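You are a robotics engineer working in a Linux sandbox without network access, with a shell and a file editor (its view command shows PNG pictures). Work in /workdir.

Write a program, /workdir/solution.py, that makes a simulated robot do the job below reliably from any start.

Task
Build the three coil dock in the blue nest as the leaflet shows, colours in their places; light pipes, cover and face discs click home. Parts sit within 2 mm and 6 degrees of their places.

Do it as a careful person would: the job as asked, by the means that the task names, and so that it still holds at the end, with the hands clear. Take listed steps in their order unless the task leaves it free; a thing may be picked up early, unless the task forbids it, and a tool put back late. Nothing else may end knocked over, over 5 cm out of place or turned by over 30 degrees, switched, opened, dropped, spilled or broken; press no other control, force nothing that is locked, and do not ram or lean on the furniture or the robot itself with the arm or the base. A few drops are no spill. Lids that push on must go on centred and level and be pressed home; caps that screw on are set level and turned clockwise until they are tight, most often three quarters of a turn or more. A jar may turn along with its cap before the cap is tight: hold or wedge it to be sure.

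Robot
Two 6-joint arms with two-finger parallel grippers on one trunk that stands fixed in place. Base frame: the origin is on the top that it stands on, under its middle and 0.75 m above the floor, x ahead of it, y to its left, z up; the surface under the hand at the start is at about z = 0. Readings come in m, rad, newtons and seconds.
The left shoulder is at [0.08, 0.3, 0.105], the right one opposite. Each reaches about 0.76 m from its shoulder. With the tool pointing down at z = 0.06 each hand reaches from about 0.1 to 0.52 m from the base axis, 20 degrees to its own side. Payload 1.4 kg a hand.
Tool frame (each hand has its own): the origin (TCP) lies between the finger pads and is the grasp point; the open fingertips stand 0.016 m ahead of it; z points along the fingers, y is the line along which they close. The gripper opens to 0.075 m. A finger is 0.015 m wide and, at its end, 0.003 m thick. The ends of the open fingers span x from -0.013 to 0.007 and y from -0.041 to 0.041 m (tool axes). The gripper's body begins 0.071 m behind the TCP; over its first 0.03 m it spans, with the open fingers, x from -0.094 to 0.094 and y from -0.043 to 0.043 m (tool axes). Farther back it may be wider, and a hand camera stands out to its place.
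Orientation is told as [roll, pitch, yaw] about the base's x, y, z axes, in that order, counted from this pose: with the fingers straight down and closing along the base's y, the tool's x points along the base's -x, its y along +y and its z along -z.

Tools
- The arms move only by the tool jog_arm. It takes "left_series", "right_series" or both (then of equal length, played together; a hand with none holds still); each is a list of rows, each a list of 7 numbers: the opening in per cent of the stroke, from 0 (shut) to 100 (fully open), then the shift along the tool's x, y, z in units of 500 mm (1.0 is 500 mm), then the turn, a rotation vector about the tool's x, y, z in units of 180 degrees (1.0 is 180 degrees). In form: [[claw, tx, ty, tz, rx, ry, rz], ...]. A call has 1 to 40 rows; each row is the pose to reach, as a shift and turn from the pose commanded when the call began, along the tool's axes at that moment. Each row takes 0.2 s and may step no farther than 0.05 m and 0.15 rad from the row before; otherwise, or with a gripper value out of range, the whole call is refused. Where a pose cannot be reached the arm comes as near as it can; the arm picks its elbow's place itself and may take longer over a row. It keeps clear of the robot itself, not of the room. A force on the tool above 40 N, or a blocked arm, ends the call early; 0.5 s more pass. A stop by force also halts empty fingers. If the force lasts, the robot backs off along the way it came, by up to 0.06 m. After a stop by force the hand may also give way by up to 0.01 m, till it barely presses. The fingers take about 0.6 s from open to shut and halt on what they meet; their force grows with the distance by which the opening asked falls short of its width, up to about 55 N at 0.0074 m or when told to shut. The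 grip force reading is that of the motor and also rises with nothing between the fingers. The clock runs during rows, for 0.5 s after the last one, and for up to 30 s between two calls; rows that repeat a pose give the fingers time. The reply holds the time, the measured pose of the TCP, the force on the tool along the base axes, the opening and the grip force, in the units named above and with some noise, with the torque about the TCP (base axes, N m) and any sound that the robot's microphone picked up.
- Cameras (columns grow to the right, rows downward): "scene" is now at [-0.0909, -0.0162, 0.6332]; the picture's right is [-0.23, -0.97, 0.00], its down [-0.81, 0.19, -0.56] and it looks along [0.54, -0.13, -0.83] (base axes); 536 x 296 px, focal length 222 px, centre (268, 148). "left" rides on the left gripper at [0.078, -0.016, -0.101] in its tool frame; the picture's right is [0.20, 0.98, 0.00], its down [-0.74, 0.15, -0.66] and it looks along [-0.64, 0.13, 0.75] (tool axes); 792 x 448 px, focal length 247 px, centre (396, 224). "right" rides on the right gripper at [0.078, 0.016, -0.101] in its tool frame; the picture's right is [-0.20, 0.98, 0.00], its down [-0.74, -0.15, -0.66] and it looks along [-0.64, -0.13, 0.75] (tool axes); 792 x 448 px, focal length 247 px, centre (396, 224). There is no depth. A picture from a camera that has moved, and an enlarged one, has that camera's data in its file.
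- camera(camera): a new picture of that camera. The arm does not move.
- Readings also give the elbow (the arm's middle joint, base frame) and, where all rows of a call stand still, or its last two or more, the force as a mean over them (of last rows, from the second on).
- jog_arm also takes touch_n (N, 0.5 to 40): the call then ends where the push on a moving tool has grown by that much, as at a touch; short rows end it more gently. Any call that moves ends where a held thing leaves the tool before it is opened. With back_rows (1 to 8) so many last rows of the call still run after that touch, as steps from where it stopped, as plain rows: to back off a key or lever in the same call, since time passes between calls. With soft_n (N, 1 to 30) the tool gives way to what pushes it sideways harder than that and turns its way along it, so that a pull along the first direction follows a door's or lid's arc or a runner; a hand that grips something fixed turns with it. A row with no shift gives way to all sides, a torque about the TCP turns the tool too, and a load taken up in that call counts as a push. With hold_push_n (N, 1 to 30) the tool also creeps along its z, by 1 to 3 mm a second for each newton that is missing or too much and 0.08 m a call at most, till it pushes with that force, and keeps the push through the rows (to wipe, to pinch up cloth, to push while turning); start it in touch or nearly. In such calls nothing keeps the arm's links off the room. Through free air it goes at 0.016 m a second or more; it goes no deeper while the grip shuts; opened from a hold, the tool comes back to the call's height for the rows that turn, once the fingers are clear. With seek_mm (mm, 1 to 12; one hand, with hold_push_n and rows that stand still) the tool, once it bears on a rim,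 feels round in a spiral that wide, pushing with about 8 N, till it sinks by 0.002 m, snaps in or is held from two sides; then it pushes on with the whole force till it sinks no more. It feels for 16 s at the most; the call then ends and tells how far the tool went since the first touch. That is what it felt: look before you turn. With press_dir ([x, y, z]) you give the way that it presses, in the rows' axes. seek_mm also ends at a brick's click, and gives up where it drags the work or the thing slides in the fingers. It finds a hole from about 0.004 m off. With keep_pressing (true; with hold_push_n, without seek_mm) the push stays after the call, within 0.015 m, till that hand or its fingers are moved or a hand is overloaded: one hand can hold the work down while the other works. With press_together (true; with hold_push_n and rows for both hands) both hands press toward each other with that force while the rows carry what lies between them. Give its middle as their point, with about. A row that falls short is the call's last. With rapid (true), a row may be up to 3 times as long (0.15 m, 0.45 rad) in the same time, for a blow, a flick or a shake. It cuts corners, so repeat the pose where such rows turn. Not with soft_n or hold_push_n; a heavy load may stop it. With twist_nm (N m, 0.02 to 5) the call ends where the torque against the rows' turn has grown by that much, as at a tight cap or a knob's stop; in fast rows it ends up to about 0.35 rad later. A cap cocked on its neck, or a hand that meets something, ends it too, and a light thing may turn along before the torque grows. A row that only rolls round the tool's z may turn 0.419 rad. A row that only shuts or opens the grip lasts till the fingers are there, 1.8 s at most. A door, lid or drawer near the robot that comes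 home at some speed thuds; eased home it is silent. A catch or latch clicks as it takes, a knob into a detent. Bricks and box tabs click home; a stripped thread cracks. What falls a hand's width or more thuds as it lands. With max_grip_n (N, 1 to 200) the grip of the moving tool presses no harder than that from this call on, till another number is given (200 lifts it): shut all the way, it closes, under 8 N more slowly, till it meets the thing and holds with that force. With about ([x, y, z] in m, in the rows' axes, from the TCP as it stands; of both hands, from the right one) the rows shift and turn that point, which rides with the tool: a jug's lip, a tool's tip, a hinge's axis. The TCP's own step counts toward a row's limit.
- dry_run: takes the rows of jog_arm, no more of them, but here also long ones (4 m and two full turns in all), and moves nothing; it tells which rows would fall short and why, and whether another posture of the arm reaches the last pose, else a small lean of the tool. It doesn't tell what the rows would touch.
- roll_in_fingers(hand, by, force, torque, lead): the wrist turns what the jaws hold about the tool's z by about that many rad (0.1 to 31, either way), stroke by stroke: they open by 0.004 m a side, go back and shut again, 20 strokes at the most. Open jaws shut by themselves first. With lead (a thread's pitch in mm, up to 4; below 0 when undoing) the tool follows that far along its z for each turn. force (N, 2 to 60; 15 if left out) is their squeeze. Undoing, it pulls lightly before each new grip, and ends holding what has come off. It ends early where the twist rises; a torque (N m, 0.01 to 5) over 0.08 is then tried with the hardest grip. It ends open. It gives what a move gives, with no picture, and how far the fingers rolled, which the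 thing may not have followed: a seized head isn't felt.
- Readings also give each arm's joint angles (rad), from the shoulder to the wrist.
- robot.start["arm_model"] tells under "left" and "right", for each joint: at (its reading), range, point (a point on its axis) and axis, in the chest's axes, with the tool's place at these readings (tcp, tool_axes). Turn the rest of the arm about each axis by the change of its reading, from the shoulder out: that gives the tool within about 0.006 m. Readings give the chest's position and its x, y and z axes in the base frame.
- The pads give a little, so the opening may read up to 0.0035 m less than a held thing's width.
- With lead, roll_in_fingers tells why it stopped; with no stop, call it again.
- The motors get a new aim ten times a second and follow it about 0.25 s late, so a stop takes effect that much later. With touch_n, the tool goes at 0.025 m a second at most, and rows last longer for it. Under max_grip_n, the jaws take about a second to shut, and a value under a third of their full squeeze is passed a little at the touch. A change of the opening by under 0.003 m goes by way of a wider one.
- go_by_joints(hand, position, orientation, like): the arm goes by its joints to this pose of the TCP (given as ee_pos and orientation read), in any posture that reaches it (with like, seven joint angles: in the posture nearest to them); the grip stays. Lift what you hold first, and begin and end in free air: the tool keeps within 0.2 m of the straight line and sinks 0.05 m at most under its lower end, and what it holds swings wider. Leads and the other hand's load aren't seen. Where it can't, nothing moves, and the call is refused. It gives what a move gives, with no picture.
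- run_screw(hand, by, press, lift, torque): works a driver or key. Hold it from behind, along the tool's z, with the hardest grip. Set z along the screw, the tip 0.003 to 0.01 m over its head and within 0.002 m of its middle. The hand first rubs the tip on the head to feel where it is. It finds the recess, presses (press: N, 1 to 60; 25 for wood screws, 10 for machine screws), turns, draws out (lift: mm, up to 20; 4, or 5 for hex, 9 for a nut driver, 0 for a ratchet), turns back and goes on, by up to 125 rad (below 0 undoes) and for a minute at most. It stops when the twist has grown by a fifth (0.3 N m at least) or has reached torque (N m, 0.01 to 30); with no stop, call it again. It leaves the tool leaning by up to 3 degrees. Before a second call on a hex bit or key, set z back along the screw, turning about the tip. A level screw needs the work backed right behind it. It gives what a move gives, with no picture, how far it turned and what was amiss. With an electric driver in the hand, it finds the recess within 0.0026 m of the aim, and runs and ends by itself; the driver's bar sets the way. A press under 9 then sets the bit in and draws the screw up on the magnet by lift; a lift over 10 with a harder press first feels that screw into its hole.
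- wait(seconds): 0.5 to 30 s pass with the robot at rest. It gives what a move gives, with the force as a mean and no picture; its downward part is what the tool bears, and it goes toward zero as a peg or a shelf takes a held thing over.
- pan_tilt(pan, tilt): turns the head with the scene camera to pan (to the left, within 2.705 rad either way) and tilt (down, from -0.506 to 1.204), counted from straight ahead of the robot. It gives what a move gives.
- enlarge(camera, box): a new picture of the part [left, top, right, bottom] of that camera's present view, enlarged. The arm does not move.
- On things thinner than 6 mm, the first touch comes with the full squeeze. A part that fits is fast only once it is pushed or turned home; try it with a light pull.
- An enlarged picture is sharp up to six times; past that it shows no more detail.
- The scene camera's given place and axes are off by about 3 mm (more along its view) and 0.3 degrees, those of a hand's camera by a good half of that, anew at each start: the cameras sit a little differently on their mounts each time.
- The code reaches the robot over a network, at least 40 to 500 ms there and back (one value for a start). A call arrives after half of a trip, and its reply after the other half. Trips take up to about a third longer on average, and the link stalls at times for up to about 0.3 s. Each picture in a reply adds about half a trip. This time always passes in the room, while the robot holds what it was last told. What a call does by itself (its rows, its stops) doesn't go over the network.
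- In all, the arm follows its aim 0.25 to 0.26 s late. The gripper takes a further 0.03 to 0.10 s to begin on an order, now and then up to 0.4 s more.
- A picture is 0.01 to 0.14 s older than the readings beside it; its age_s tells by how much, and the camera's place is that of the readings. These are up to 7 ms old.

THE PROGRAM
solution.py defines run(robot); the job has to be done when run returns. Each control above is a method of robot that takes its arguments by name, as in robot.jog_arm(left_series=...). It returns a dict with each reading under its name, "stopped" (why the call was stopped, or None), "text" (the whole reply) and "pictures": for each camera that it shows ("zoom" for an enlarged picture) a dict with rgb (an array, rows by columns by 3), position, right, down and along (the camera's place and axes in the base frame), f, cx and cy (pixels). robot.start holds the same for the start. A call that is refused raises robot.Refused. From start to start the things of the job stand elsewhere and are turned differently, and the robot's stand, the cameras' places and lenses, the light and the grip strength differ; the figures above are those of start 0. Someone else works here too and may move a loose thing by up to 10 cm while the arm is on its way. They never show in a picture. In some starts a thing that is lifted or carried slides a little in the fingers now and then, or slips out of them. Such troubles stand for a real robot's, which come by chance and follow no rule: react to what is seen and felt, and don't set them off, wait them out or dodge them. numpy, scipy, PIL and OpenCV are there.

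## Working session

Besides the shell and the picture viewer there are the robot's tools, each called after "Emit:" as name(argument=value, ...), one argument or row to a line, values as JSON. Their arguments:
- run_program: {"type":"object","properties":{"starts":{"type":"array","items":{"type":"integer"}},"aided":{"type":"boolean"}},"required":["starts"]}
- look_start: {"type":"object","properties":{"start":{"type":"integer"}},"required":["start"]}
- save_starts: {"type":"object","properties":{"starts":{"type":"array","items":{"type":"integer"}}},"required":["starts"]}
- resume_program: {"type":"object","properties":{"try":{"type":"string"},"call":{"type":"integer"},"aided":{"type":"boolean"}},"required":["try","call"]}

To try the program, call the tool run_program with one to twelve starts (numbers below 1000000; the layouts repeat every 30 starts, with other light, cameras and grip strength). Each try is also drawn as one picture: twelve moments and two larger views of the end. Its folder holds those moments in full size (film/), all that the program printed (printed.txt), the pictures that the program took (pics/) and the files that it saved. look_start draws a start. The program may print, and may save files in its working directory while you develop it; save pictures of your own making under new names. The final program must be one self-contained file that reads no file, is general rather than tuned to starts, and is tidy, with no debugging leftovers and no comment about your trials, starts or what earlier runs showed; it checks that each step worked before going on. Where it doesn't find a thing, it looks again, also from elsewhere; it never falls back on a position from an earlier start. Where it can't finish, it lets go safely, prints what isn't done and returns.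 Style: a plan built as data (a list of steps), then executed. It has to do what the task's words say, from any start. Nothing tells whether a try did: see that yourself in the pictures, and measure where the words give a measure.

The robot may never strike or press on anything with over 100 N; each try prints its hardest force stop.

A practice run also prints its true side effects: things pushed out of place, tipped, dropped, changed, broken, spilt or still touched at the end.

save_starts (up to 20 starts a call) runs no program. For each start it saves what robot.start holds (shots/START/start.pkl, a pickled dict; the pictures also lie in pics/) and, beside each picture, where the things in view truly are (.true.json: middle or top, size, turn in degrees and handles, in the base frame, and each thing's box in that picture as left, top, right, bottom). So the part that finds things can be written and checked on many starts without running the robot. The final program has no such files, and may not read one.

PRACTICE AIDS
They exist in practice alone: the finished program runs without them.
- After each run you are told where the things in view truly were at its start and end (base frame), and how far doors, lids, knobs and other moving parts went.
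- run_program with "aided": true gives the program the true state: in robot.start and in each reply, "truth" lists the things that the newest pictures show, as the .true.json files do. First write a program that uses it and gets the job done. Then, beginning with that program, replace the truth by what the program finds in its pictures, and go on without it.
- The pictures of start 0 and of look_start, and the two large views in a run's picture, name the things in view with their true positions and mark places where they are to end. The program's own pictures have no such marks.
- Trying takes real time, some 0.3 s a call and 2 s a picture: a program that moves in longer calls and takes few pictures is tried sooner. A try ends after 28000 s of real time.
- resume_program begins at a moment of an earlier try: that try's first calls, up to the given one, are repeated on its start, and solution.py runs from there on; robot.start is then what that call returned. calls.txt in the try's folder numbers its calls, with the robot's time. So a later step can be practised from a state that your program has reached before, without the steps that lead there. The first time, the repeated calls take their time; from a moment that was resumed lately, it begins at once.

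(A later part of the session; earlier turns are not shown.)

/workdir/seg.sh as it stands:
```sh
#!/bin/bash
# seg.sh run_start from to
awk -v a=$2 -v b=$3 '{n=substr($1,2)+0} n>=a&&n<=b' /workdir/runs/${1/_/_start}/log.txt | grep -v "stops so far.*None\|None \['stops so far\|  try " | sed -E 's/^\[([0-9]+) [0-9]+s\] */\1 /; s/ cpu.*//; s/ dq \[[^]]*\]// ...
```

Emit:
run_program(
  starts=[245,246,247,251,254,255,256,257,258,262],
)

```text
start 245: the program ran to its end; ended at 1217 s after 538 calls; force stops 0; side effects: none; picture: runs/037_start245/film.png
truly, at the start (base frame, m): dock floor middle [0.268, 0.015, 0.029], turned -77.0 degrees; green circuit board middle [0.335, 0.305, 0.018], turned -90.0 degrees; small fan middle [0.583, -0.339, 0.007], turned -19.0 degrees; finned heat sink middle [0.449, -0.143, 0.005], turned 4.0 degrees; ferrite disc middle [0.237, -0.255, 0.016], turned -90.0 degrees; blue rimmed coil middle [0.313, -0.33, 0.017], turned -90.0 degrees; finned heat sink middle [0.159, -0.474, 0.005], turned 110.0 degrees; ferrite disc middle [0.237, -0.33, 0.016], turned -90.0 degrees; yellow rimmed coil middle [0.313, -0.405, 0.017], turned -90.0 degrees; finned heat sink middle [0.377, -0.517, 0.005], turned -119.0 degrees; red rimmed coil middle [0.313, -0.255, 0.017], turned -90.0 degrees; light pipe middle [0.397, 0.049, 0.012], turned -31.0 degrees; light pipe middle [0.424, 0.107, 0.012], turned -158.0 degrees; white dock cover middle [0.468, 0.319, 0.017], turned -95.0 degrees; black face disc middle [0.131, -0.231, 0.005], turned -93.0 degrees; grey face disc middle [0.466, -0.309, 0.005], turned 11.0 degrees
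truly, at the end (base frame, m): dock floor middle [0.3, -0.02, 0.026], turned -90.0 degrees; green circuit board middle [0.3, -0.02, 0.026], turned -90.0 degrees; ferrite disc middle [0.3, -0.096, 0.035], turned -86.0 degrees; blue rimmed coil middle [0.3, 0.052, 0.038], turned 45.0 degrees; ferrite disc middle [0.299, -0.022, 0.035], turned -84.0 degrees; yellow rimmed coil middle [0.3, -0.022, 0.038], turned -15.0 degrees; ferrite disc middle [0.3, 0.052, 0.035], turned 15.0 degrees; red rimmed coil middle [0.3, -0.096, 0.038], turned -61.0 degrees; light pipe middle [0.3, -0.133, 0.036], turned 41.0 degrees; light pipe middle [0.3, -0.059, 0.036], turned -61.0 degrees; light pipe middle [0.3, 0.015, 0.036], turned -6.0 degrees; white dock cover middle [0.3, -0.02, 0.031], turned -90.0 degrees; black face disc middle [0.3, 0.052, 0.048], turned -32.0 degrees; grey face disc middle [0.3, -0.022, 0.048], turned 176.0 degrees; pink face disc middle [0.3, -0.096, 0.048], turned -104.0 degrees
All parts are fitted.

start 246: the program ran to its end; ended at 1267 s after 581 calls; force stops 0; side effects: none; picture: runs/037_start246/film.png
truly, at the start (base frame, m): dock floor middle [0.236, 0.26, 0.024], turned 134.0 degrees; green circuit board middle [0.335, 0.555, 0.018], turned -90.0 degrees; small fan middle [0.476, 0.011, 0.007], turned 162.0 degrees; finned heat sink middle [0.178, 0.206, 0.005], turned -70.0 degrees; ferrite disc middle [0.237, -0.005, 0.016], turned -90.0 degrees; blue rimmed coil middle [0.313, -0.08, 0.017], turned -90.0 degrees; finned heat sink middle [0.079, 0.155, 0.005], turned 169.0 degrees; ferrite disc middle [0.237, -0.08, 0.016], turned -90.0 degrees; yellow rimmed coil middle [0.313, -0.155, 0.017], turned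 -90.0 degrees; finned heat sink middle [0.124, 0.026, 0.005], turned -1.0 degrees; ferrite disc middle [0.237, -0.156, 0.016], turned -85.0 degrees; red rimmed coil middle [0.313, -0.005, 0.017], turned -90.0 degrees; light pipe middle [0.415, 0.03, 0.012], turned -80.0 degrees; light pipe middle [0.391, -0.07, 0.012], turned -147.0 degrees; light pipe middle [0.555, 0.008, 0.012], turned 8.0 degrees; white dock cover middle [0.459, 0.573, 0.017], turned -88.0 degrees
truly, at the end (base frame, m): dock floor middle [0.3, 0.23, 0.026], turned -90.0 degrees; green circuit board middle [0.3, 0.23, 0.026], turned -90.0 degrees; small fan middle [0.299, 0.344, 0.03], turned 90.0 degrees; finned heat sink middle [0.3, 0.228, 0.029], turned 15.0 degrees; blue rimmed coil middle [0.3, 0.303, 0.038], turned 14.0 degrees; ferrite disc middle [0.3, 0.228, 0.035], turned 15.0 degrees; yellow rimmed coil middle [0.3, 0.228, 0.038], turned -105.0 degrees; ferrite disc middle [0.299, 0.154, 0.035], turned 170.0 degrees; red rimmed coil middle [0.3, 0.154, 0.038], turned -66.0 degrees; light pipe middle [0.3, 0.265, 0.036], turned 56.0 degrees; light pipe middle [0.3, 0.191, 0.036], turned 124.0 degrees; light pipe middle [0.3, 0.117, 0.036], turned 116.0 degrees; white dock cover middle [0.3, 0.23, 0.031], turned -90.0 degrees; black face disc middle [0.3, 0.302, 0.048], turned 150.0 degrees; grey face disc middle [0.3, 0.228, 0.048], turned 25.0 degrees; pink face disc middle [0.3, 0.154, 0.048], turned -165.0 degrees
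All parts are fitted.

start 247: the program ran to its end; ended at 1270 s after 546 calls; force stops 0; side effects: none; picture: runs/037_start247/film.png
truly, at the start (base frame, m): dock floor middle [0.22, 0.379, 0.027], turned 97.0 degrees; green circuit board middle [0.333, 0.554, 0.018], turned -89.0 degrees; small fan middle [0.157, -0.22, 0.007], turned 27.0 degrees; finned heat sink middle [0.539, -0.028, 0.005], turned -88.0 degrees; ferrite disc middle [0.237, -0.005, 0.016], turned -90.0 degrees; blue rimmed coil middle [0.313, -0.08, 0.017], turned -90.0 degrees; finned heat sink middle [0.451, 0.328, 0.005], turned 111.0 degrees; ferrite disc middle [0.237, -0.08, 0.016], turned -90.0 degrees; yellow rimmed coil middle [0.313, -0.155, 0.017], turned -90.0 degrees; finned heat sink middle [0.414, -0.088, 0.005], turned 134.0 degrees; ferrite disc middle [0.237, -0.155, 0.016], turned -90.0 degrees; red rimmed coil middle [0.313, -0.005, 0.017], turned -90.0 degrees; light pipe middle [0.441, 0.205, 0.012], turned 24.0 degrees; light pipe middle [0.443, 0.088, 0.012], turned -176.0 degrees; white dock cover middle [0.447, 0.554, 0.017], turned 97.0 degrees; black face disc middle [0.287, -0.293, 0.005], turned -13.0 degrees
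truly, at the end (base frame, m): dock floor middle [0.3, 0.23, 0.026], turned -90.0 degrees; green circuit board middle [0.299, 0.23, 0.026], turned -90.0 degrees; small fan middle [0.3, 0.344, 0.03], turned 0.0 degrees; blue rimmed coil middle [0.3, 0.302, 0.038], turned 134.0 degrees; ferrite disc middle [0.299, 0.228, 0.035], turned 13.0 degrees; yellow rimmed coil middle [0.299, 0.228, 0.038], turned -167.0 degrees; ferrite disc middle [0.3, 0.154, 0.035], turned 164.0 degrees; red rimmed coil middle [0.299, 0.154, 0.038], turned -64.0 degrees; light pipe middle [0.299, 0.265, 0.036], turned 94.0 degrees; light pipe middle [0.3, 0.191, 0.036], turned 100.0 degrees; light pipe middle [0.3, 0.117, 0.036], turned -72.0 degrees; white dock cover middle [0.3, 0.23, 0.031], turned -90.0 degrees; black face disc middle [0.3, 0.302, 0.048], turned -59.0 degrees; grey face disc middle [0.3, 0.228, 0.048], turned 178.0 degrees; pink face disc middle [0.3, 0.154, 0.048], turned -60.0 degrees
All parts are fitted.

start 251: the program ran to its end; ended at 1100 s after 553 calls; force stops 0; side effects: none; picture: runs/037_start251/film.png
truly, at the start (base frame, m): dock floor middle [0.188, 0.158, 0.024], turned 109.0 degrees; green circuit board middle [0.325, 0.256, 0.018], turned -86.0 degrees; small fan middle [0.199, -0.61, 0.007], turned -57.0 degrees; finned heat sink middle [0.573, -0.341, 0.005], turned -70.0 degrees; ferrite disc middle [0.237, -0.305, 0.016], turned -90.0 degrees; blue rimmed coil middle [0.313, -0.38, 0.017], turned -90.0 degrees; finned heat sink middle [0.38, -0.523, 0.005], turned -172.0 degrees; ferrite disc middle [0.237, -0.38, 0.016], turned -90.0 degrees; yellow rimmed coil middle [0.313, -0.455, 0.017], turned -90.0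 degrees; finned heat sink middle [0.317, -0.517, 0.005], turned 140.0 degrees; ferrite disc middle [0.237, -0.455, 0.016], turned -90.0 degrees; red rimmed coil middle [0.313, -0.305, 0.017], turned -90.0 degrees; light pipe middle [0.399, -0.244, 0.012], turned -44.0 degrees; light pipe middle [0.377, -0.145, 0.012], turned 62.0 degrees; light pipe middle [0.458, -0.084, 0.012], turned -180.0 degrees; white dock cover middle [0.565, 0.313, 0.017], turned -115.0 degrees
truly, at the end (base frame, m): dock floor middle [0.3, -0.07, 0.026], turned -90.0 degrees; green circuit board middle [0.3, -0.071, 0.026], turned -90.0 degrees; finned heat sink middle [0.3, -0.073, 0.029], turned -75.0 degrees; light pipe middle [0.3, -0.11, 0.036], turned 77.0 degrees; light pipe middle [0.299, -0.184, 0.036], turned 76.0 degrees; white dock cover middle [0.3, -0.07, 0.031], turned -90.0 degrees; black face disc middle [0.3, 0.002, 0.048], turned 137.0 degrees; grey face disc middle [0.3, -0.072, 0.048], turned -71.0 degrees; pink face disc middle [0.3, -0.146, 0.048], turned -158.0 degrees
All parts are fitted.

start 254: the program ran to its end; ended at 1263 s after 663 calls; force stops 0; side effects: none; picture: runs/037_start254/film.png
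truly, at the start (base frame, m): dock floor middle [0.167, 0.013, 0.016], turned -69.0 degrees; green circuit board middle [0.321, 0.155, 0.018], turned -95.0 degrees; small fan middle [0.401, -0.416, 0.007], turned -56.0 degrees; finned heat sink middle [0.205, -0.678, 0.005], turned 40.0 degrees; ferrite disc middle [0.237, -0.405, 0.016], turned -90.0 degrees; blue rimmed coil middle [0.313, -0.48, 0.017], turned -90.0 degrees; finned heat sink middle [0.56, -0.51, 0.005], turned -8.0 degrees; ferrite disc middle [0.237, -0.48, 0.016], turned -90.0 degrees; yellow rimmed coil middle [0.313, -0.555, 0.017], turned -90.0 degrees; finned heat sink middle [0.089, -0.465, 0.005], turned 61.0 degrees; ferrite disc middle [0.237, -0.555, 0.016], turned -90.0 degrees; red rimmed coil middle [0.313, -0.405, 0.017], turned -90.0 degrees; light pipe middle [0.397, -0.209, 0.012], turned 123.0 degrees; light pipe middle [0.414, 0.084, 0.012], turned 168.0 degrees; white dock cover middle [0.548, 0.228, 0.017], turned -23.0 degrees; black face disc middle [0.478, -0.67, 0.005], turned 101.0 degrees
truly, at the end (base frame, m): dock floor middle [0.3, -0.17, 0.026], turned -90.0 degrees; green circuit board middle [0.299, -0.17, 0.026], turned -90.0 degrees; blue rimmed coil middle [0.299, -0.098, 0.038], turned 0.0 degrees; finned heat sink middle [0.3, -0.246, 0.029], turned 59.0 degrees; yellow rimmed coil middle [0.299, -0.172, 0.038], turned -15.0 degrees; ferrite disc middle [0.299, -0.172, 0.035], turned 26.0 degrees; red rimmed coil middle [0.299, -0.246, 0.038], turned -45.0 degrees; light pipe middle [0.299, -0.135, 0.036], turned 137.0 degrees; light pipe middle [0.299, -0.283, 0.036], turned -57.0 degrees; light pipe middle [0.299, -0.209, 0.036], turned -125.0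 degrees; white dock cover middle [0.3, -0.17, 0.031], turned -90.0 degrees; black face disc middle [0.3, -0.098, 0.048], turned -109.0 degrees; grey face disc middle [0.3, -0.172, 0.048], turned -153.0 degrees; pink face disc middle [0.3, -0.246, 0.048], turned -42.0 degrees
Trouble: the right arm was stopped: stopped in row 18 (right hand): the held thing left the tool; the commanded pose is now the measured one.
Trouble: the right arm was stopped: stopped in row 34 (right hand): the held thing left the tool; the commanded pose is now the measured one.
All parts are fitted.

start 255: the program ran to its end; ended at 1284 s after 636 calls; force stops 0; side effects: none; picture: runs/037_start255/film.png
truly, at the start (base frame, m): dock floor middle [0.153, 0.53, 0.023], turned -109.0 degrees; green circuit board middle [0.335, 0.555, 0.018], turned -90.0 degrees; small fan middle [0.381, -0.231, 0.007], turned -3.0 degrees; finned heat sink middle [0.428, 0.24, 0.005], turned 64.0 degrees; ferrite disc middle [0.237, -0.005, 0.016], turned -90.0 degrees; blue rimmed coil middle [0.313, -0.08, 0.017], turned -90.0 degrees; finned heat sink middle [0.153, -0.029, 0.005], turned 3.0 degrees; ferrite disc middle [0.237, -0.08, 0.016], turned -90.0 degrees; yellow rimmed coil middle [0.313, -0.155, 0.017], turned -90.0 degrees; finned heat sink middle [0.428, 0.142, 0.005], turned 49.0 degrees; ferrite disc middle [0.237, -0.155, 0.016], turned -90.0 degrees; red rimmed coil middle [0.313, -0.005, 0.017], turned -90.0 degrees; light pipe middle [0.38, 0.264, 0.012], turned 24.0 degrees; white dock cover middle [0.545, 0.655, 0.017], turned 51.0 degrees; black face disc middle [0.177, -0.242, 0.005], turned 53.0 degrees; grey face disc middle [0.478, -0.031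, 0.005], turned 137.0 degrees
truly, at the end (base frame, m): dock floor middle [0.3, 0.23, 0.026], turned -90.0 degrees; green circuit board middle [0.299, 0.23, 0.026], turned -90.0 degrees; ferrite disc middle [0.299, 0.302, 0.035], turned -111.0 degrees; blue rimmed coil middle [0.299, 0.302, 0.038], turned 13.0 degrees; ferrite disc middle [0.299, 0.228, 0.035], turned 11.0 degrees; yellow rimmed coil middle [0.299, 0.228, 0.038], turned 126.0 degrees; ferrite disc middle [0.299, 0.154, 0.035], turned -90.0 degrees; red rimmed coil middle [0.299, 0.154, 0.038], turned -65.0 degrees; light pipe middle [0.299, 0.191, 0.036], turned -6.0 degrees; light pipe middle [0.299, 0.117, 0.036], turned -15.0 degrees; light pipe middle [0.299, 0.265, 0.036], turned 74.0 degrees; white dock cover middle [0.3, 0.23, 0.031], turned -90.0 degrees; black face disc middle [0.3, 0.302, 0.048], turned 98.0 degrees; grey face disc middle [0.3, 0.228, 0.048], turned 91.0 degrees; pink face disc middle [0.299, 0.154, 0.048], turned -61.0 degrees
Trouble: the ferrite does not go in.
All parts are fitted.

start 256: the program ran to its end; ended at 1460 s after 618 calls; force stops 0; side effects: none; picture: runs/037_start256/film.png
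truly, at the start (base frame, m): dock floor middle [0.236, 0.488, 0.03], turned 80.0 degrees; green circuit board middle [0.335, 0.455, 0.018], turned -90.0 degrees; small fan middle [0.142, -0.178, 0.007], turned 6.0 degrees; finned heat sink middle [0.434, -0.185, 0.005], turned 62.0 degrees; ferrite disc middle [0.237, -0.105, 0.016], turned -90.0 degrees; blue rimmed coil middle [0.313, -0.18, 0.017], turned -90.0 degrees; finned heat sink middle [0.369, -0.359, 0.005], turned -80.0 degrees; ferrite disc middle [0.237, -0.18, 0.016], turned -90.0 degrees; yellow rimmed coil middle [0.313, -0.255, 0.017], turned -90.0 degrees; finned heat sink middle [0.438, 0.075, 0.005], turned -160.0 degrees; ferrite disc middle [0.237, -0.255, 0.016], turned -90.0 degrees; red rimmed coil middle [0.313, -0.105, 0.017], turned -90.0 degrees; white dock cover middle [0.622, 0.414, 0.017], turned -114.0 degrees; black face disc middle [0.451, -0.396, 0.005], turned 62.0 degrees; grey face disc middle [0.151, 0.023, 0.005], turned 73.0 degrees; pink face disc middle [0.415, 0.198, 0.005], turned 118.0 degrees
truly, at the end (base frame, m): dock floor middle [0.3, 0.13, 0.026], turned -90.0 degrees; green circuit board middle [0.299, 0.13, 0.026], turned -90.0 degrees; ferrite disc middle [0.299, 0.202, 0.035], turned -2.0 degrees; blue rimmed coil middle [0.299, 0.202, 0.038], turned 126.0 degrees; ferrite disc middle [0.299, 0.128, 0.035], turned 165.0 degrees; yellow rimmed coil middle [0.3, 0.128, 0.038], turned 75.0 degrees; ferrite disc middle [0.299, 0.054, 0.035], turned 60.0 degrees; red rimmed coil middle [0.299, 0.054, 0.038], turned 46.0 degrees; light pipe middle [0.299, 0.017, 0.036], turned 121.0 degrees; light pipe middle [0.299, 0.091, 0.036], turned 28.0 degrees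; light pipe middle [0.299, 0.165, 0.036], turned 61.0 degrees; white dock cover middle [0.3, 0.13, 0.031], turned -90.0 degrees; black face disc middle [0.3, 0.202, 0.048], turned -163.0 degrees; grey face disc middle [0.3, 0.128, 0.048], turned 64.0 degrees; pink face disc middle [0.299, 0.054, 0.048], turned 29.0 degrees
Trouble: the left arm was stopped: stopped in row 13 (left hand): the held thing left the tool; the commanded pose is now the measured one.
All parts are fitted.

start 257: the program ran to its end; ended at 1127 s after 594 calls; force stops 0; side effects: none; picture: runs/037_start257/film.png
truly, at the start (base frame, m): dock floor middle [0.17, 0.03, 0.023], turned 125.0 degrees; green circuit board middle [0.335, 0.155, 0.018], turned -90.0 degrees; small fan middle [0.402, -0.205, 0.007], turned 180.0 degrees; finned heat sink middle [0.151, -0.181, 0.005], turned 131.0 degrees; ferrite disc middle [0.237, -0.405, 0.016], turned -90.0 degrees; blue rimmed coil middle [0.313, -0.48, 0.017], turned -90.0 degrees; finned heat sink middle [0.202, -0.31, 0.005], turned 23.0 degrees; ferrite disc middle [0.237, -0.48, 0.016], turned -90.0 degrees; yellow rimmed coil middle [0.313, -0.555, 0.017], turned -90.0 degrees; finned heat sink middle [0.446, -0.705, 0.005], turned 174.0 degrees; ferrite disc middle [0.237, -0.555, 0.016], turned -90.0 degrees; red rimmed coil middle [0.313, -0.405, 0.017], turned -90.0 degrees; light pipe middle [0.467, -0.222, 0.012], turned -130.0 degrees; light pipe middle [0.426, -0.304, 0.012], turned -160.0 degrees; white dock cover middle [0.545, 0.191, 0.017], turned 26.0 degrees; black face disc middle [0.105, -0.53, 0.005], turned -148.0 degrees
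truly, at the end (base frame, m): dock floor middle [0.3, -0.17, 0.026], turned -90.0 degrees; green circuit board middle [0.301, -0.171, 0.026], turned -90.0 degrees; blue rimmed coil middle [0.301, -0.099, 0.038], turned 0.0 degrees; ferrite disc middle [0.3, -0.098, 0.035], turned 31.0 degrees; yellow rimmed coil middle [0.3, -0.172, 0.038], turned -14.0 degrees; ferrite disc middle [0.3, -0.173, 0.035], turned 29.0 degrees; red rimmed coil middle [0.301, -0.246, 0.038], turned -44.0 degrees; light pipe middle [0.301, -0.284, 0.036], turned -41.0 degrees; light pipe middle [0.301, -0.21, 0.036], turned -145.0 degrees; light pipe middle [0.301, -0.136, 0.036], turned -14.0 degrees; white dock cover middle [0.3, -0.17, 0.031], turned -90.0 degrees; black face disc middle [0.3, -0.098, 0.048], turned 17.0 degrees; grey face disc middle [0.3, -0.172, 0.048], turned 14.0 degrees; pink face disc middle [0.3, -0.246, 0.048], turned -15.0 degrees
Trouble: the heat sink is not where it was seen.
All parts are fitted.

start 258: the program ran to its end; ended at 754 s after 385 calls; force stops 0; side effects: none; picture: runs/037_start258/film.png
truly, at the start (base frame, m): dock floor middle [0.237, 0.392, 0.03], turned 101.0 degrees; green circuit board middle [0.335, 0.355, 0.018], turned -90.0 degrees; small fan middle [0.204, -0.109, 0.007], turned -63.0 degrees; finned heat sink middle [0.186, 0.029, 0.005], turned 145.0 degrees; ferrite disc middle [0.236, -0.205, 0.016], turned -93.0 degrees; blue rimmed coil middle [0.313, -0.28, 0.017], turned -90.0 degrees; finned heat sink middle [0.491, -0.459, 0.005], turned -72.0 degrees; ferrite disc middle [0.237, -0.28, 0.016], turned -90.0 degrees; yellow rimmed coil middle [0.313, -0.355, 0.017], turned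 -90.0 degrees; finned heat sink middle [0.382, -0.416, 0.005], turned 146.0 degrees; ferrite disc middle [0.237, -0.355, 0.016], turned -90.0 degrees; red rimmed coil middle [0.313, -0.205, 0.017], turned -90.0 degrees; light pipe middle [0.358, -0.13, 0.012], turned -6.0 degrees; light pipe middle [0.411, 0.266, 0.012], turned -99.0 degrees; white dock cover middle [0.559, 0.389, 0.017], turned 18.0 degrees; black face disc middle [0.495, -0.332, 0.005], turned -22.0 degrees
truly, at the end (base frame, m): dock floor middle [0.3, 0.032, 0.028], turned -90.0 degrees; green circuit board middle [0.3, 0.031, 0.028], turned -90.0 degrees; small fan middle [0.232, 0.159, 0.007], turned -103.0 degrees; finned heat sink middle [0.186, 0.029, 0.005], turned 145.0 degrees; ferrite disc middle [0.236, -0.205, 0.016], turned -93.0 degrees; blue rimmed coil middle [0.313, -0.28, 0.017], turned -90.0 degrees; finned heat sink middle [0.491, -0.459, 0.005], turned -72.0 degrees; ferrite disc middle [0.237, -0.28, 0.016], turned -90.0 degrees; yellow rimmed coil middle [0.313, -0.355, 0.017], turned -90.0 degrees; finned heat sink middle [0.382, -0.416, 0.005], turned 146.0 degrees; ferrite disc middle [0.237, -0.355, 0.016], turned -90.0 degrees; red rimmed coil middle [0.313, -0.205, 0.017], turned -90.0 degrees; light pipe middle [0.358, -0.13, 0.012], turned -6.0 degrees; light pipe middle [0.411, 0.266, 0.012], turned -99.0 degrees; light pipe middle [0.176, -0.237, 0.012], turned -53.0 degrees; white dock cover middle [0.559, 0.389, 0.017], turned 18.0 degrees
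Trouble: the fan does not go in.
Trouble: the fan does not go in.
Trouble: the dock is not seen clearly.
Trouble: the fan does not go in.
Trouble: the fan does not go in.
Trouble: the dock is not seen clearly.
Trouble: the fan does not go in.
Trouble: the fan does not go in.
Stopped: gave up after 8 attempts.
Not fitted: fan, light pipe, light pipe, light pipe, heat sink, heat sink, heat sink, ferrite, ferrite, ferrite, blue coil, yellow coil, red coil, cover, black face disc, grey face disc, pink face disc.

start 262: the program ran to its end; ended at 1452 s after 603 calls; force stops 0; side effects: none; picture: runs/037_start262/film.png
truly, at the start (base frame, m): dock floor middle [0.223, 0.256, 0.028], turned 93.0 degrees; green circuit board middle [0.315, 0.153, 0.018], turned -90.0 degrees; small fan middle [0.308, -0.627, 0.007], turned 36.0 degrees; finned heat sink middle [0.375, -0.363, 0.005], turned 17.0 degrees; ferrite disc middle [0.237, -0.405, 0.016], turned -90.0 degrees; blue rimmed coil middle [0.313, -0.48, 0.017], turned -90.0 degrees; finned heat sink middle [0.379, -0.629, 0.005], turned 9.0 degrees; ferrite disc middle [0.237, -0.48, 0.016], turned -90.0 degrees; yellow rimmed coil middle [0.313, -0.555, 0.017], turned -90.0 degrees; finned heat sink middle [0.067, -0.477, 0.005], turned 135.0 degrees; ferrite disc middle [0.237, -0.555, 0.016], turned -90.0 degrees; red rimmed coil middle [0.313, -0.405, 0.017], turned -90.0 degrees; light pipe middle [0.529, 0.1, 0.012], turned 173.0 degrees; light pipe middle [0.173, -0.236, 0.012], turned 71.0 degrees; white dock cover middle [0.43, 0.127, 0.017], turned 94.0 degrees; black face disc middle [0.401, -0.21, 0.005], turned -77.0 degrees
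truly, at the end (base frame, m): dock floor middle [0.3, -0.17, 0.026], turned -90.0 degrees; green circuit board middle [0.301, -0.17, 0.026], turned -90.0 degrees; light pipe middle [0.301, -0.209, 0.036], turned 57.0 degrees; light pipe middle [0.3, -0.283, 0.036], turned 101.0 degrees; white dock cover middle [0.3, -0.17, 0.031], turned -90.0 degrees; black face disc middle [0.3, -0.098, 0.048], turned -1.0 degrees; grey face disc middle [0.3, -0.172, 0.048], turned -73.0 degrees; pink face disc middle [0.3, -0.246, 0.048], turned -73.0 degrees
Trouble: the heat sink is not where it was seen.
All parts are fitted.
```

```bash
cd /workdir; ./seg.sh 037_258 38 135 150 | grep -v "scene\|SCAN"
```

```text
38 move left n=5 at [231.8 393.4 66.3] err [-0.7 0.1 -0. ] F [0. 1. 0.] w 17.7
39 see#25 left floor OK 0.85 n=283 r(0.4 0.1 0.1) t(0.1 0.6 0.2)
40 move left n=7 at [232.8 393.3 45.2] err [ 0.4 -0.1 -0.3] F [-1. 1. 0.] w 17.7
41 see#26 left floor OK 0.86 n=254 r(0.1 -0.0 0.1) t(0.3 0.1 0.8)
42 move left n=2 at [232.2 394.4 46.1] err [0. 1. 0.3] F [-1. -0. -0.] w 17.7
43 grip left 0.0 -> 7.2 N 48.2
44 move left n=12 at [232.5 394.5 83.9] err [ 0.4 0.4 -0.1] F [ 1. 0. -2.] w 7.2
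45 see#27 left floor HELD OK 0.89 n=160 r(0.3 -1.2 -0.2) t(-0.7 0.5 1.0)
47 move left n=57 at [297.8 32.5 59.2] err [-0.3 0. -0.8] F [-0. 0. -1.] w 7.2
48 see#28 left nest OK 0.90 n=63 r(0.1 -0.3 -0.1) t(0.9 -1.1 1.7)
48 see#29 left floor HELD OK 0.85 n=160 r(-0.2 0.0 -0.1) t(-0.2 0.0 0.4)
49 move left n=4 at [297.9 32.5 49.9] err [-0. -0.1 0. ] F [ 1. -0. -1.] w 7.2
50 see#30 left nest OK 0.88 n=61 r(0.0 -0.1 0.0) t(0.2 0.2 0.4)
50 see#31 left floor HELD OK 0.87 n=160 r(-0.1 0.1 -0.0) t(-0.2 0.0 0.3)
51 move left n=2 at [298. 31.9 48.6] err [ 0.2 -0.7 -0.2] F [ 1. -1. -0.] w 7.2
52 see#32 left nest OK 0.88 n=61 r(0.0 -0.0 0.0) t(-0.1 -0.0 0.3)
52 see#33 left floor HELD OK 0.86 n=162 r(-0.1 0.1 -0.0) t(-0.2 0.0 0.3)
53 move left n=6 at [297.3 33.9 42.4] err [-0.5 1.3 0.7] F [ 1. -2. 7.] w 7.2
54 move left n=2 push 3 at [297.5 33.5 42.1] err [-0.3 1. 0.4] F [-1. 2. 4.] w 7.2
55 see#34 left nest OK 0.88 n=59 r(-0.1 0.0 -0.0) t(-0.1 -0.3 -0.9)
55 see#35 left floor HELD OK 0.89 n=162 r(-0.1 0.1 -0.0) t(-0.1 -0.0 0.2)
55 INSERT floor False clicks 0/0 r(-0.2 0.6 0.0) t(-1.1 -0.2 1.1)
56 move left n=4 at [298.4 31.1 50.3] err [ 0.6 -1.6 0.6] F [ 0. -1. -2.] w 7.2
57 see#36 left nest OK 0.90 n=59 r(0.0 -0.1 0.0) t(-0.0 0.0 0.8)
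57 see#37 left floor HELD OK 0.87 n=162 r(-0.1 0.0 -0.0) t(-0.1 -0.0 0.1)
58 move left n=2 at [297.5 32.3 48.4] err [-0.3 -0.3 -0.3] F [ 2. -2. -1.] w 6.7
59 see#38 left nest OK 0.88 n=61 r(0.0 -0.0 0.0) t(-0.1 0.2 0.5)
59 see#39 left floor HELD OK 0.87 n=162 r(-0.1 0.0 -0.0) t(-0.1 0.0 0.1)
60 move left n=2 at [297.3 32.8 49.2] err [-0.4 0.1 0.6] F [ 0. -0. -2.] w 6.7
61 see#40 left nest OK 0.88 n=61 r(-0.0 -0.0 0.0) t(-0.2 -0.0 0.2)
61 see#41 left floor HELD OK 0.87 n=162 r(-0.0 0.0 0.0) t(-0.1 0.0 0.1)
62 move left n=7 at [297. 33.5 42.5] err [-0.9 1.5 0.9] F [ 1. -2. 7.] w 6.7
63 move left n=2 push 3 at [297.3 33.3 42.2] err [-0.6 1.2 0.6] F [ 1. -2. 9.] w 6.7
64 see#42 left nest OK 0.87 n=59 r(-0.1 0.0 -0.0) t(-0.0 -0.2 -0.8)
64 see#43 left floor HELD OK 0.89 n=161 r(-0.0 0.1 0.0) t(-0.1 -0.0 0.1)
64 INSERT floor True [ 0.1 -0.6] clicks 0/0 r(-0.2 0.4 -0.0) t(-0.7 -0.4 1.2)
65 grip left 15.8 -> 16.0 N 0.0
66 move left n=10 at [297.2 33.2 75.8] err [ 0.3 -0.3 0.1] F [-0. 0. 0.] w 16.0
67 see#44 left nest OK 0.85 n=51 r(-0.1 0.2 -0.1) t(-0.9 -0.7 0.6)
68 see#45 left floor OK 0.87 0.88 n=264 r(-0.4 0.4 0.1) t(-0.4 -0.5 1.4)
68 CHECK floor r(-0.4 0.4 0.0) t(-0.1 -0.4 0.8)
68 TAKE board [0.331, 0.359, 0.014] tilt 0 to [0.298, 0.034, 0.022] left grip 0 cost 0.4 pitch -0 yaw -89 -> -90
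69 move left n=35 at [330.2 362.1 60.8] err [-0.3 0.6 0.6] F [ 2. -1. -0.] w 74.6
70 see#46 left board OK 0.85 n=315 r(-0.4 0.3 -0.1) t(0.9 0.0 -0.4)
72 move left n=7 at [329.7 361.2 42.6] err [-1.1 -0. -0.5] F [0. 0. 0.] w 58.8
73 see#47 left board OK 0.85 n=315 r(-0.2 0.1 0.0) t(0.2 0.0 -0.3)
74 move left n=6 at [330.3 360.6 24.2] err [-0.5 -0.6 -0.9] F [0. 0. 0.] w 58.8
75 see#48 left board OK 0.84 n=264 r(-0.2 0.0 -0.1) t(0.4 0.1 -0.2)
76 move left n=2 at [331.6 361.7 26.2] err [0.6 0.5 1.1] F [-2. -0. -0.] w 58.8
77 grip left 0.0 -> 48.2 N 17.5
78 move left n=11 at [331.3 361.1 60.6] err [ 0. -0.2 -0.5] F [-1. 0. -0.] w 48.2
79 see#49 left board HELD OK 0.81 0.81 n=253 r(-0.2 -0.1 0.0) t(0.3 0.2 0.1)
80 move left n=39 at [235. 35.3 68.3] err [-2.5 -1.3 -0.3] F [-1. 1. 1.] w 48.2
81 see#50 left nest OK 0.84 n=277 r(-0.3 -0.0 0.1) t(-1.1 0.7 1.6)
82 move left n=12 at [297.7 38.1 68.7] err [0.2 1.6 0.1] F [ 0. 0. -0.] w 48.2
83 see#51 left nest OK 0.85 n=81 r(0.0 -0.1 0.2) t(0.0 0.1 0.0)
83 see#52 left board HELD OK 0.82 0.82 n=252 r(-0.1 0.1 0.0) t(-0.0 -0.1 0.2)
84 move left n=5 at [296.4 35.8 57.6] err [-1.1 -0.7 -0.9] F [-0. 0. -0.] w 48.2
85 see#53 left nest OK 0.88 n=91 r(0.0 -0.1 -0.1) t(1.1 -0.1 -0.7)
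85 see#54 left board HELD OK 0.82 0.82 n=252 r(-0.1 0.1 -0.0) t(-0.1 -0.1 0.1)
86 move left n=2 at [296.4 37. 56.6] err [-1.1 0.4 -0.8] F [-0. -0. -0.] w 48.2
87 see#55 left nest OK 0.89 n=90 r(0.1 -0.1 0.0) t(0.2 0.2 0.1)
87 see#56 left board HELD OK 0.83 0.83 n=252 r(-0.1 0.0 -0.0) t(-0.1 -0.0 0.1)
88 move left n=2 at [297.8 35.5 58.2] err [ 0.2 -1.1 0.9] F [-0. 1. -1.] w 48.2
89 see#57 left nest OK 0.87 n=80 r(0.1 -0.0 0.0) t(0.1 -0.1 0.1)
89 see#58 left board HELD OK 0.82 0.82 n=252 r(-0.0 0.0 0.0) t(-0.1 -0.0 0.1)
90 move left n=2 at [297.1 36.9 56.3] err [-0.5 0.3 -1. ] F [ 2. -2. -0.] w 48.2
91 see#59 left nest OK 0.88 n=83 r(0.1 0.0 -0.1) t(0.3 -0.2 0.2)
91 see#60 left board HELD OK 0.82 0.82 n=252 r(-0.0 0.1 -0.0) t(-0.0 -0.0 0.0)
92 move left n=2 at [297.8 36.8 57.4] err [0.2 0.2 0.2] F [-0. 1. -1.] w 48.2
93 see#61 left nest OK 0.88 n=82 r(0.0 -0.0 -0.0) t(0.3 -0.2 -0.1)
93 see#62 left board HELD OK 0.82 0.82 n=252 r(-0.0 0.1 -0.0) t(-0.0 -0.0 0.0)
94 move left n=10 at [297. 37.2 45.1] err [-0.6 0.5 -0.1] F [ 0. -0. 0.] w 48.2
95 see#63 left nest OK 0.83 n=194 r(-0.3 0.0 -0.0) t(-0.3 -0.4 -0.0)
95 see#64 left board HELD OK 0.83 0.85 n=228 r(-0.0 0.2 -0.0) t(0.0 -0.0 -0.0)
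96 move left n=7 push 3 at [297.1 37.4 35.4] err [-0.5 0.9 1.2] F [ 1. -2. 9.] w 48.2
97 see#65 left nest OK 0.83 n=212 r(-0.1 -0.0 -0.0) t(-0.1 0.0 -0.1)
97 see#66 left board HELD OK 0.82 0.85 n=227 r(0.0 0.2 0.0) t(0.1 0.0 -0.1)
97 INSERT board True clicks 0/0 r(-0.0 0.1 0.2) t(-0.9 -0.5 1.3)
98 grip left 57.0 -> 56.5 N 0.1
99 move left n=10 at [297.2 36.5 65.6] err [ 0.4 -0.6 0.4] F [ 0. -1. -1.] w 56.5
100 see#67 left nest OK 0.83 n=278 r(0.0 -0.2 -0.1) t(1.3 -0.2 0.5)
101 see#68 left board OK 0.86 0.87 n=293 r(0.2 1.1 0.3) t(-1.7 -0.7 2.0)
101 CHECK board r(0.2 1.0 0.3) t(-0.7 -0.4 0.7)
102 move left n=2 at [297.9 36.4 65.9] err [ 0.5 -0.6 0.3] F [ 1. 1. -0.] w 56.5
102 TAKE fan [0.203, -0.107, -0.0] tilt 0 to [0.297, 0.147, 0.024] left grip 0 cost 0.7 pitch -0 yaw 25 -> 0
103 move left n=37 at [ 198.8 -108.4 52.9] err [-2.1 -0.4 1.4] F [-0. -0. -0.] w 56.5
104 see#69 left fan OK 0.89 n=120 r(-0.6 -0.2 1.9) t(-1.4 -2.5 2.7)
105 move left n=6 at [ 202.1 -107.8 34.1] err [ 1.4 0.6 -0.4] F [-1. 1. 0.] w 35.9
106 see#70 left fan OK 0.92 n=106 r(0.3 -0.1 0.1) t(-1.0 -0.3 0.8)
107 move left n=5 at [ 199.9 -108.3 23.7] err [-0.6 0.2 0.6] F [ 1. 0. -0.] w 35.9
108 see#71 left fan OK 0.92 n=106 r(0.0 -0.0 0.0) t(-1.2 -0.3 0.7)
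109 grip left 0.0 -> 24.9 N 32.0
110 move left n=9 at [ 201.2 -109.4 51.8] err [-0.1 -1.1 0.7] F [ 0. 1. -1.] w 24.9
111 see#72 left fan HELD OK 0.91 n=76 r(0.1 -0.4 -0.3) t(0.3 0.0 1.1)
112 move left n=34 at [294.3 145.6 64.5] err [ 0. -1.3 0.3] F [-0. 0. 0.] w 24.9
113 see#73 left nest OK 0.63 n=460 r(-0.4 -0.1 0.4) t(0.1 1.5 -3.9)
113 see#74 left fan HELD OK 0.93 n=76 r(0.2 -0.4 -0.0) t(-0.2 -0.0 0.4)
114 move left n=6 at [294.8 147.9 53. ] err [ 0.1 0.8 -1. ] F [-1. 1. 0.] w 24.9
115 see#75 left nest OK 0.60 n=416 r(-0.1 -0.2 0.0) t(0.7 0.4 -0.3)
115 see#76 left fan HELD OK 0.93 n=76 r(0.3 -0.3 -0.1) t(-0.1 0.0 0.2)
116 move left n=2 at [293.8 148.1 52.3] err [-1. 1. -0.7] F [ 1. -1. -0.] w 24.9
117 see#77 left nest OK 0.65 n=411 r(-0.0 -0.1 0.1) t(0.0 0.7 0.3)
117 see#78 left fan HELD OK 0.92 n=76 r(0.3 -0.6 0.3) t(-0.8 -0.1 1.1)
118 move left n=2 at [294.1 148.3 52.2] err [-1. 1.1 -0.5] F [-1. 0. -1.] w 24.9
119 see#79 left nest OK 0.64 n=415 r(-0.0 -0.1 -0.1) t(0.3 -0.3 -0.1)
119 see#80 left fan HELD OK 0.93 n=77 r(0.2 -0.5 0.0) t(0.0 0.0 0.1)
120 move left n=2 at [295.8 146.9 54. ] err [ 0.7 -0.3 1.3] F [-2. 0. -0.] w 24.9
121 see#81 left nest OK 0.60 n=423 r(-0.1 -0.0 -0.0) t(0.2 -0.5 -0.2)
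121 see#82 left fan HELD OK 0.92 n=77 r(-0.0 -0.2 0.0) t(-0.0 -0.0 0.1)
122 move left n=2 at [295. 147.5 52.9] err [-0.1 0.2 0.1] F [ 0. -0. 3.] w 24.9
123 see#83 left nest OK 0.64 n=417 r(-0.1 -0.1 -0.0) t(0.2 0.0 0.0)
123 see#84 left fan HELD OK 0.93 n=78 r(0.1 -0.4 0.0) t(0.1 0.0 -0.0)
124 move left n=7 at [294.3 148.3 48.8] err [-0.8 1. 3.5] F [ 0. 1. 14.] w 24.9
125 move left n=3 push 3 at [294.3 148.3 48.6] err [-0.9 1. 3.3] F [ 1. 0. 16.] w 24.9
126 see#85 left nest OK 0.63 n=378 r(-0.2 0.0 -0.0) t(-0.1 -0.5 -1.3)
126 see#86 left fan HELD OK 0.92 n=76 r(0.2 -0.2 -0.3) t(0.2 0.1 -0.3)
126 INSERT fan False clicks 0/0 r(0.2 -0.1 -0.0) t(-0.4 0.8 4.0)
127 move left n=3 at [296. 146.8 54.8] err [ 0.9 -0.5 1. ] F [-2. 0. -0.] w 24.9
128 see#87 left nest OK 0.66 n=417 r(-0.0 -0.1 -0.0) t(0.4 0.1 0.7)
128 see#88 left fan HELD OK 0.92 n=77 r(-0.1 -0.6 0.1) t(-0.1 -0.1 0.2)
129 move left n=2 at [294.6 147.9 52.6] err [-0.6 0.5 -0.1] F [1. 0. 1.] w 24.9
130 see#89 left nest OK 0.67 n=416 r(-0.0 -0.0 -0.0) t(0.1 0.0 0.3)
130 see#90 left fan HELD OK 0.93 n=76 r(0.2 -0.2 -0.1) t(-0.0 0.0 0.1)
131 move left n=2 at [294.9 148. 52.9] err [-0.3 0.6 0.2] F [-1. 2. -0.] w 24.9
132 see#91 left nest OK 0.67 n=419 r(-0.1 0.0 -0.0) t(-0.2 -0.0 0.2)
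132 see#92 left fan HELD OK 0.93 n=78 r(0.1 -0.1 -0.0) t(0.0 0.0 0.0)
133 move left n=2 at [295.2 147.8 53. ] err [-0. 0.4 0.2] F [-0. 1. -0.] w 24.9
134 see#93 left nest OK 0.67 n=420 r(-0.0 0.0 0.0) t(-0.0 0.3 0.2)
134 see#94 left fan HELD OK 0.91 n=78 r(0.0 -0.3 -0.0) t(0.0 0.0 0.0)
135 move left n=7 at [294.4 147.8 49. ] err [-1.1 0.9 3.7] F [ 0. 1. 11.] w 24.9
```

```bash
cd /workdir; sed -n 1,110p src/25_parts.py; for k in floor board; do echo $k; grep -h "CHECK $k" runs/0{27,28,30,35,37}_*/log.txt | sed -E 's/.*CHECK [a-z]+ //' | tr '\n' ';' ; echo; done
```

```text
# ---------------------------------------------------------------- drawings of the parts

POSTS, SOCKETS, FAN_PLACE = (-72, 2, 76), (-35, 39, 113), -114
NEST_TOP = 10.2


def leaflet_point(across, up):
    return np.array([0.5 * up, across, 0.866 * up])


def leaflet_shape():
    s = Shape()
    corners = [leaflet_point(*corner) for corner in ((-213, 0), (213, 0), (213, 304), (-213, 304))]
    for k in range(4):
        s.line(corners[k - 1], corners[k], corners[k - 2] - corners[k - 1], BRIGHT, 10)
    s.hull(corners + [(200, -213, 0), (200, 213, 0)])
    return s


def nest_shape():
    s = Shape()
    s.frame(-155, 155, -44.8, 44.8, 10, BLUE, pitch=5)
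    s.box(-155, 155, -44.8, 44.8, 0, 10)
    s.frame(-154.1, -142.9, -28, 28, 11.1, ORANGE)
    for a in (-1, 1):
        ridges = [(*sorted((a * 136.9, a * 141.4)), -20, 20)]
        for b in (-1, 1):
            s.ring(a * 147, b * 37, 11.5, 3.8, BRIGHT, 16)
            ridges.append((*sorted((a * 78, a * 122)), *sorted((b * 30.7, b * 35.3))))
        for ridge in ridges:
            s.frame(*ridge, 14.1, pitch=5)
            s.box(*ridge, 10, 14.1)
    return s


def floor_shape():
    s = Shape()
    s.frame(-135, 135, -29.3, 29.3, 2.4, DARK, pitch=5, shows=INSIDE)
    s.frame(-135, 135, -29.2, 29.2, 0.1, DARK, pitch=5, shows=OUTSIDE)
    s.box(-135, 135, -29.2, 29.2, 0, 2.4)
    s.frame(-129.7, 129.7, -24.8, 24.8, 8.2, pitch=8)
    s.box(-129.7, 129.7, -24.8, 24.8, 2, 8.2)
    s.frame(-129.2, -106, -22, 22, 11.6, ORANGE)
    s.box(-129.2, -106, -22, 22, 2, 11.6)
    for x in (-100, *SOCKETS):
        s.frame(x - 1.8, x + 1.8, -19.7, 19.7, 11.7, pitch=4)
        s.box(x - 1.8, x + 1.8, -19.7, 19.7, 2, 11.7)
    for x in POSTS:
        s.ring(x, 0, 11.6, 7.8)
        s.drum(x, 0, 7.8, 2, 11.6)
        s.shaft(x, 0, 3.8, 11.6, 30.4)
        s.ring(x, 0, 30.4, 3.8, count=16)
        s.ring(x, 0, 32, 2.3, count=12)
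    return s


def board_shape():
    s = Shape()
    s.frame(-130, 130, -24.3, 24.3, 1.6, GREEN, pitch=5)
    s.box(-130, 130, -24.3, 24.3, 0, 1.6)
    for x in POSTS:
        s.ring(x, 0, 1.6, 4.5, -GREEN, 16)
    for x in SOCKETS:
        s.ring(x, 0, 7.7, 7.2, shows=INSIDE)
        s.ring(x, 0, 7.7, 5.15, count=16)
        s.ring(x, 0, 1.6, 7.2, -GREEN)
        s.drum(x, 0, 7.2, 1.6, 7.7)
        for a in (-1, 1):
            s.frame(x + a * 6.5 - 3, x + a * 6.5 + 3, -a * 17 - 3, -a * 17 + 3, 2.4, -GREEN, 2)
    for half, tint in ((15.7, BRIGHT), (13.2, DARK)):
        s.frame(FAN_PLACE - half, FAN_PLACE + half, -half, half, 5, tint, corner=2)
    s.box(FAN_PLACE - 15.7, FAN_PLACE + 15.7, -15.7, 15.7, 1.6, 5)
    return s


def fan_shape():
    s = Shape()
    for half, z, tint, pitch, shows in ((12.92, 13.05, DARK, 1.5, INSIDE), (12.64, 0.36, DARK, 1.5, OUTSIDE),
                                        (11.12, 13.4, ANY, 2, OUTSIDE)):
        s.frame(-half, half, -half, half, z, tint, pitch, 2, shows)
    s.ring(0, 0, 12.7, 4.56, ORANGE, 32)
    s.box(-12.6, 12.6, -12.6, 12.6, 0.4, 12.7)
    return s


def pipe_shape():
    s = Shape()
    s.shaft(0, 0, 4.95, 0.7, 21.9, PALE, 14)
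    s.ring(0, 0, 0.7, 4.95, PALE, 36)
    s.ring(0, 0, 21.9, 4.95, count=36)
    s.ring(0, 0, 24.1, 3.3, count=20)
    return s


def sink_shape():
    s = Shape()
    s.ring(0, 0, 10, 4.35, count=36)
    s.drum(0, 0, 11, 0, 10)
    for k in range(20):
        spin = turn_z(k * np.pi / 10)
        for a in (-1, 1):
            s.line(spin @ (12, a * 1.2, 10), spin @ (16.6, a * 0.75, 10), spin @ (0, -a, 0), PALE, 1.6)
        s.line(spin @ (17, -0.4, 10), spin @ (17, 0.4, 10), spin @ (-1, 0, 0), PALE)
    return s


def disc_shape(radius, bottom, top, tint=ANY, bore=0.0):
    s = Shape()
floor
r(-0.1 -0.0 0.1) t(0.1 0.1 0.0);r(-0.5 -0.1 0.1) t(-0.0 0.0 -0.2);r(-0.2 0.5 0.2) t(0.1 0.0 0.2);r(0.5 0.1 -0.0) t(0.0 -0.1 0.3);r(0.1 0.0 -0.1) t(-0.0 0.2 0.3);r(-0.1 -0.3 0.0) t(-0.1 0.2 0.0);r(-0.5 0.1 -0.1) t(-0.1 -0.2 0.3);r(0.5 0.2 -0.1) t(0.1 0.2 0.1);r(0.4 -0.1 0.1) t(-0.3 0.3 0.6);r(0.4 -0.1 -0.0) t(0.1 0.0 0.3);r(0.1 -0.0 -0.1) t(0.4 0.3 0.4);r(-0.5 0.1 0.1) t(0.4 -0.1 0.1);r(-0.6 0.3 0.0) t(0.1 -0.1 -0.1);r(-0.6 -0.0 0.1) t(0.3 -0.1 0.1);r(-0.2 0.2 -0.1) t(-0.1 -0.3 0.3);r(0.5 0.0 0.2) t(-0.2 0.2 0.4);r(-0.1 -0.0 0.1) t(0.2 -0.1 -0.1);r(-0.7 -0.1 -0.0) t(0.0 -0.2 0.0);r(-0.1 -0.1 0.2) t(0.2 0.0 0.1);r(0.3 0.1 -0.0) t(-0.1 0.3 0.5);r(0.1 0.1 -0.1) t(-0.1 0.0 0.0);r(-0.2 0.0 0.2) t(-0.1 -0.2 0.1);r(0.5 0.1 0.0) t(-0.2 0.5 0.6);r(-0.4 0.0 0.0) t(0.3 -0.3 0.3);r(0.3 -0.1 -0.1) t(0.2 -0.1 0.1);r(0.2 0.2 -0.1) t(0.1 0.3 0.1);r(-0.0 -0.0 0.1) t(0.3 -0.0 0.2);r(0.5 0.0 0.1) t(0.1 0.4 0.4);r(0.1 0.2 0.0) t(0.2 0.3 0.2);r(-0.4 -0.0 0.0) t(0.0 -0.3 -0.0);r(-0.2 0.5 0.2) t(0.3 -0.1 0.1);r(0.9 -0.4 0.6) t(0.3 0.7 2.2);r(2.7 -0.4 0.5) t(0.3 1.4 2.5);r(0.4 -0.0 0.0) t(-0.1 0.2 0.5);r(-0.2 -0.0 -0.1) t(0.0 -0.4 0.3);r(0.4 -0.0 0.0) t(-0.3 0.2 0.5);r(0.3 0.0 0.1) t(-0.2 0.1 0.3);r(-0.2 -0.0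 0.1) t(0.3 -0.3 0.1);r(0.2 0.1 -0.2) t(-0.1 0.2 0.4);r(-0.4 0.1 -0.0) t(-0.2 -0.2 0.2);r(0.4 0.0 0.2) t(-0.3 0.3 0.5);r(0.4 0.1 -0.1) t(-0.0 0.2 0.4);r(0.1 0.1 0.2) t(-0.1 -0.2 0.2);r(-0.1 0.0 -0.1) t(-0.1 -0.1 -0.0);r(0.2 0.1 0.1) t(-0.3 0.5 0.3);r(0.1 -0.1 0.0) t(-0.2 0.1 0.5);r(0.2 -0.0 -0.0) t(0.2 -0.1 0.2);r(-0.4 0.2 0.1) t(0.4 0.0 0.1);r(-0.5 0.2 -0.2) t(-0.0 -0.1 -0.0);r(-0.4 0.4 0.0) t(-0.1 -0.4 0.8);r(-0.2 0.1 0.0) t(-0.1 -0.3 0.4);
board
r(-0.1 0.2 0.0) t(-0.2 -0.3 0.3);r(0.2 0.2 0.3) t(-0.5 0.0 0.2);r(-0.1 -0.1 0.1) t(0.1 -0.3 0.7);r(0.1 0.3 -0.1) t(-0.5 -0.3 0.3);r(-0.1 -0.1 0.0) t(-0.1 0.4 0.7);r(-0.2 -0.1 0.0) t(-0.0 0.0 0.6);r(-0.0 0.2 0.2) t(-0.5 -0.3 0.0);r(0.1 0.1 -0.0) t(-0.0 -0.5 0.4);r(-0.4 -0.3 -0.0) t(0.3 -0.3 0.5);r(-0.0 -0.1 -0.2) t(0.1 -0.3 0.6);r(-0.1 -0.2 0.1) t(-0.2 0.3 0.6);r(0.1 0.2 -0.1) t(-0.5 -0.3 0.3);r(0.1 -0.0 0.0) t(-0.3 0.1 0.7);r(0.1 0.3 -0.2) t(-0.3 -0.1 0.4);r(0.1 -0.0 -0.0) t(0.2 -0.3 0.6);r(0.1 0.3 -0.1) t(-0.2 -0.1 0.5);r(-0.3 -0.1 0.2) t(0.1 0.3 0.7);r(0.1 0.2 0.1) t(-0.6 0.3 0.3);r(0.1 0.2 0.1) t(0.1 0.2 0.7);r(0.2 0.2 0.1) t(-0.4 0.2 0.3);r(0.0 0.2 0.1) t(-0.4 0.0 0.4);r(0.2 0.2 0.2) t(0.0 -0.1 0.5);r(-0.4 -0.2 0.3) t(0.3 -0.2 0.6);r(-0.2 -0.2 -0.0) t(0.3 0.0 0.5);r(-0.4 -0.3 0.0) t(0.1 0.1 0.6);r(0.1 0.2 0.0) t(-0.1 0.0 0.4);r(0.0 0.2 -0.1) t(-0.2 -0.1 0.4);r(0.1 0.3 0.0) t(-0.0 0.4 0.6);r(0.1 0.2 -0.1) t(-0.4 0.2 -0.1);r(0.0 0.1 0.0) t(-0.5 -0.5 0.1);r(-0.2 -0.1 -0.0) t(0.1 -0.1 0.7);r(0.2 0.2 0.1) t(-0.5 0.0 0.1);r(-0.0 0.1 -0.1) t(-0.5 0.1 0.3);r(-0.4 -0.3 0.0) t(-0.1 0.5 0.7);r(-0.2 -0.2 0.0) t(-0.0 -0.2 0.7);r(0.1 0.1 0.2) t(-0.2 0.2 0.5);r(-0.3 -0.1 -0.0) t(0.0 -0.2 0.7);r(0.2 0.4 0.1) t(-0.3 0.3 0.5);r(0.2 0.2 0.0) t(-0.5 0.5 0.2);r(0.1 0.3 -0.0) t(-0.3 -0.4 0.5);r(-0.3 -0.3 -0.2) t(-0.0 -0.0 0.8);r(-0.4 -0.2 0.2)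 t(0.0 0.2 0.7);r(0.3 0.3 0.0) t(-0.0 0.3 0.6);r(0.1 -0.0 0.1) t(-0.0 -0.4 0.5);r(-0.4 -0.3 0.1) t(0.4 -0.4 0.5);r(0.0 0.2 0.1) t(-0.4 -0.2 0.4);r(0.1 0.1 -0.0) t(-0.1 0.4 0.4);r(0.2 1.0 0.3) t(-0.7 -0.4 0.7);r(0.1 -0.0 -0.2) t(0.4 0.0 0.5);
```

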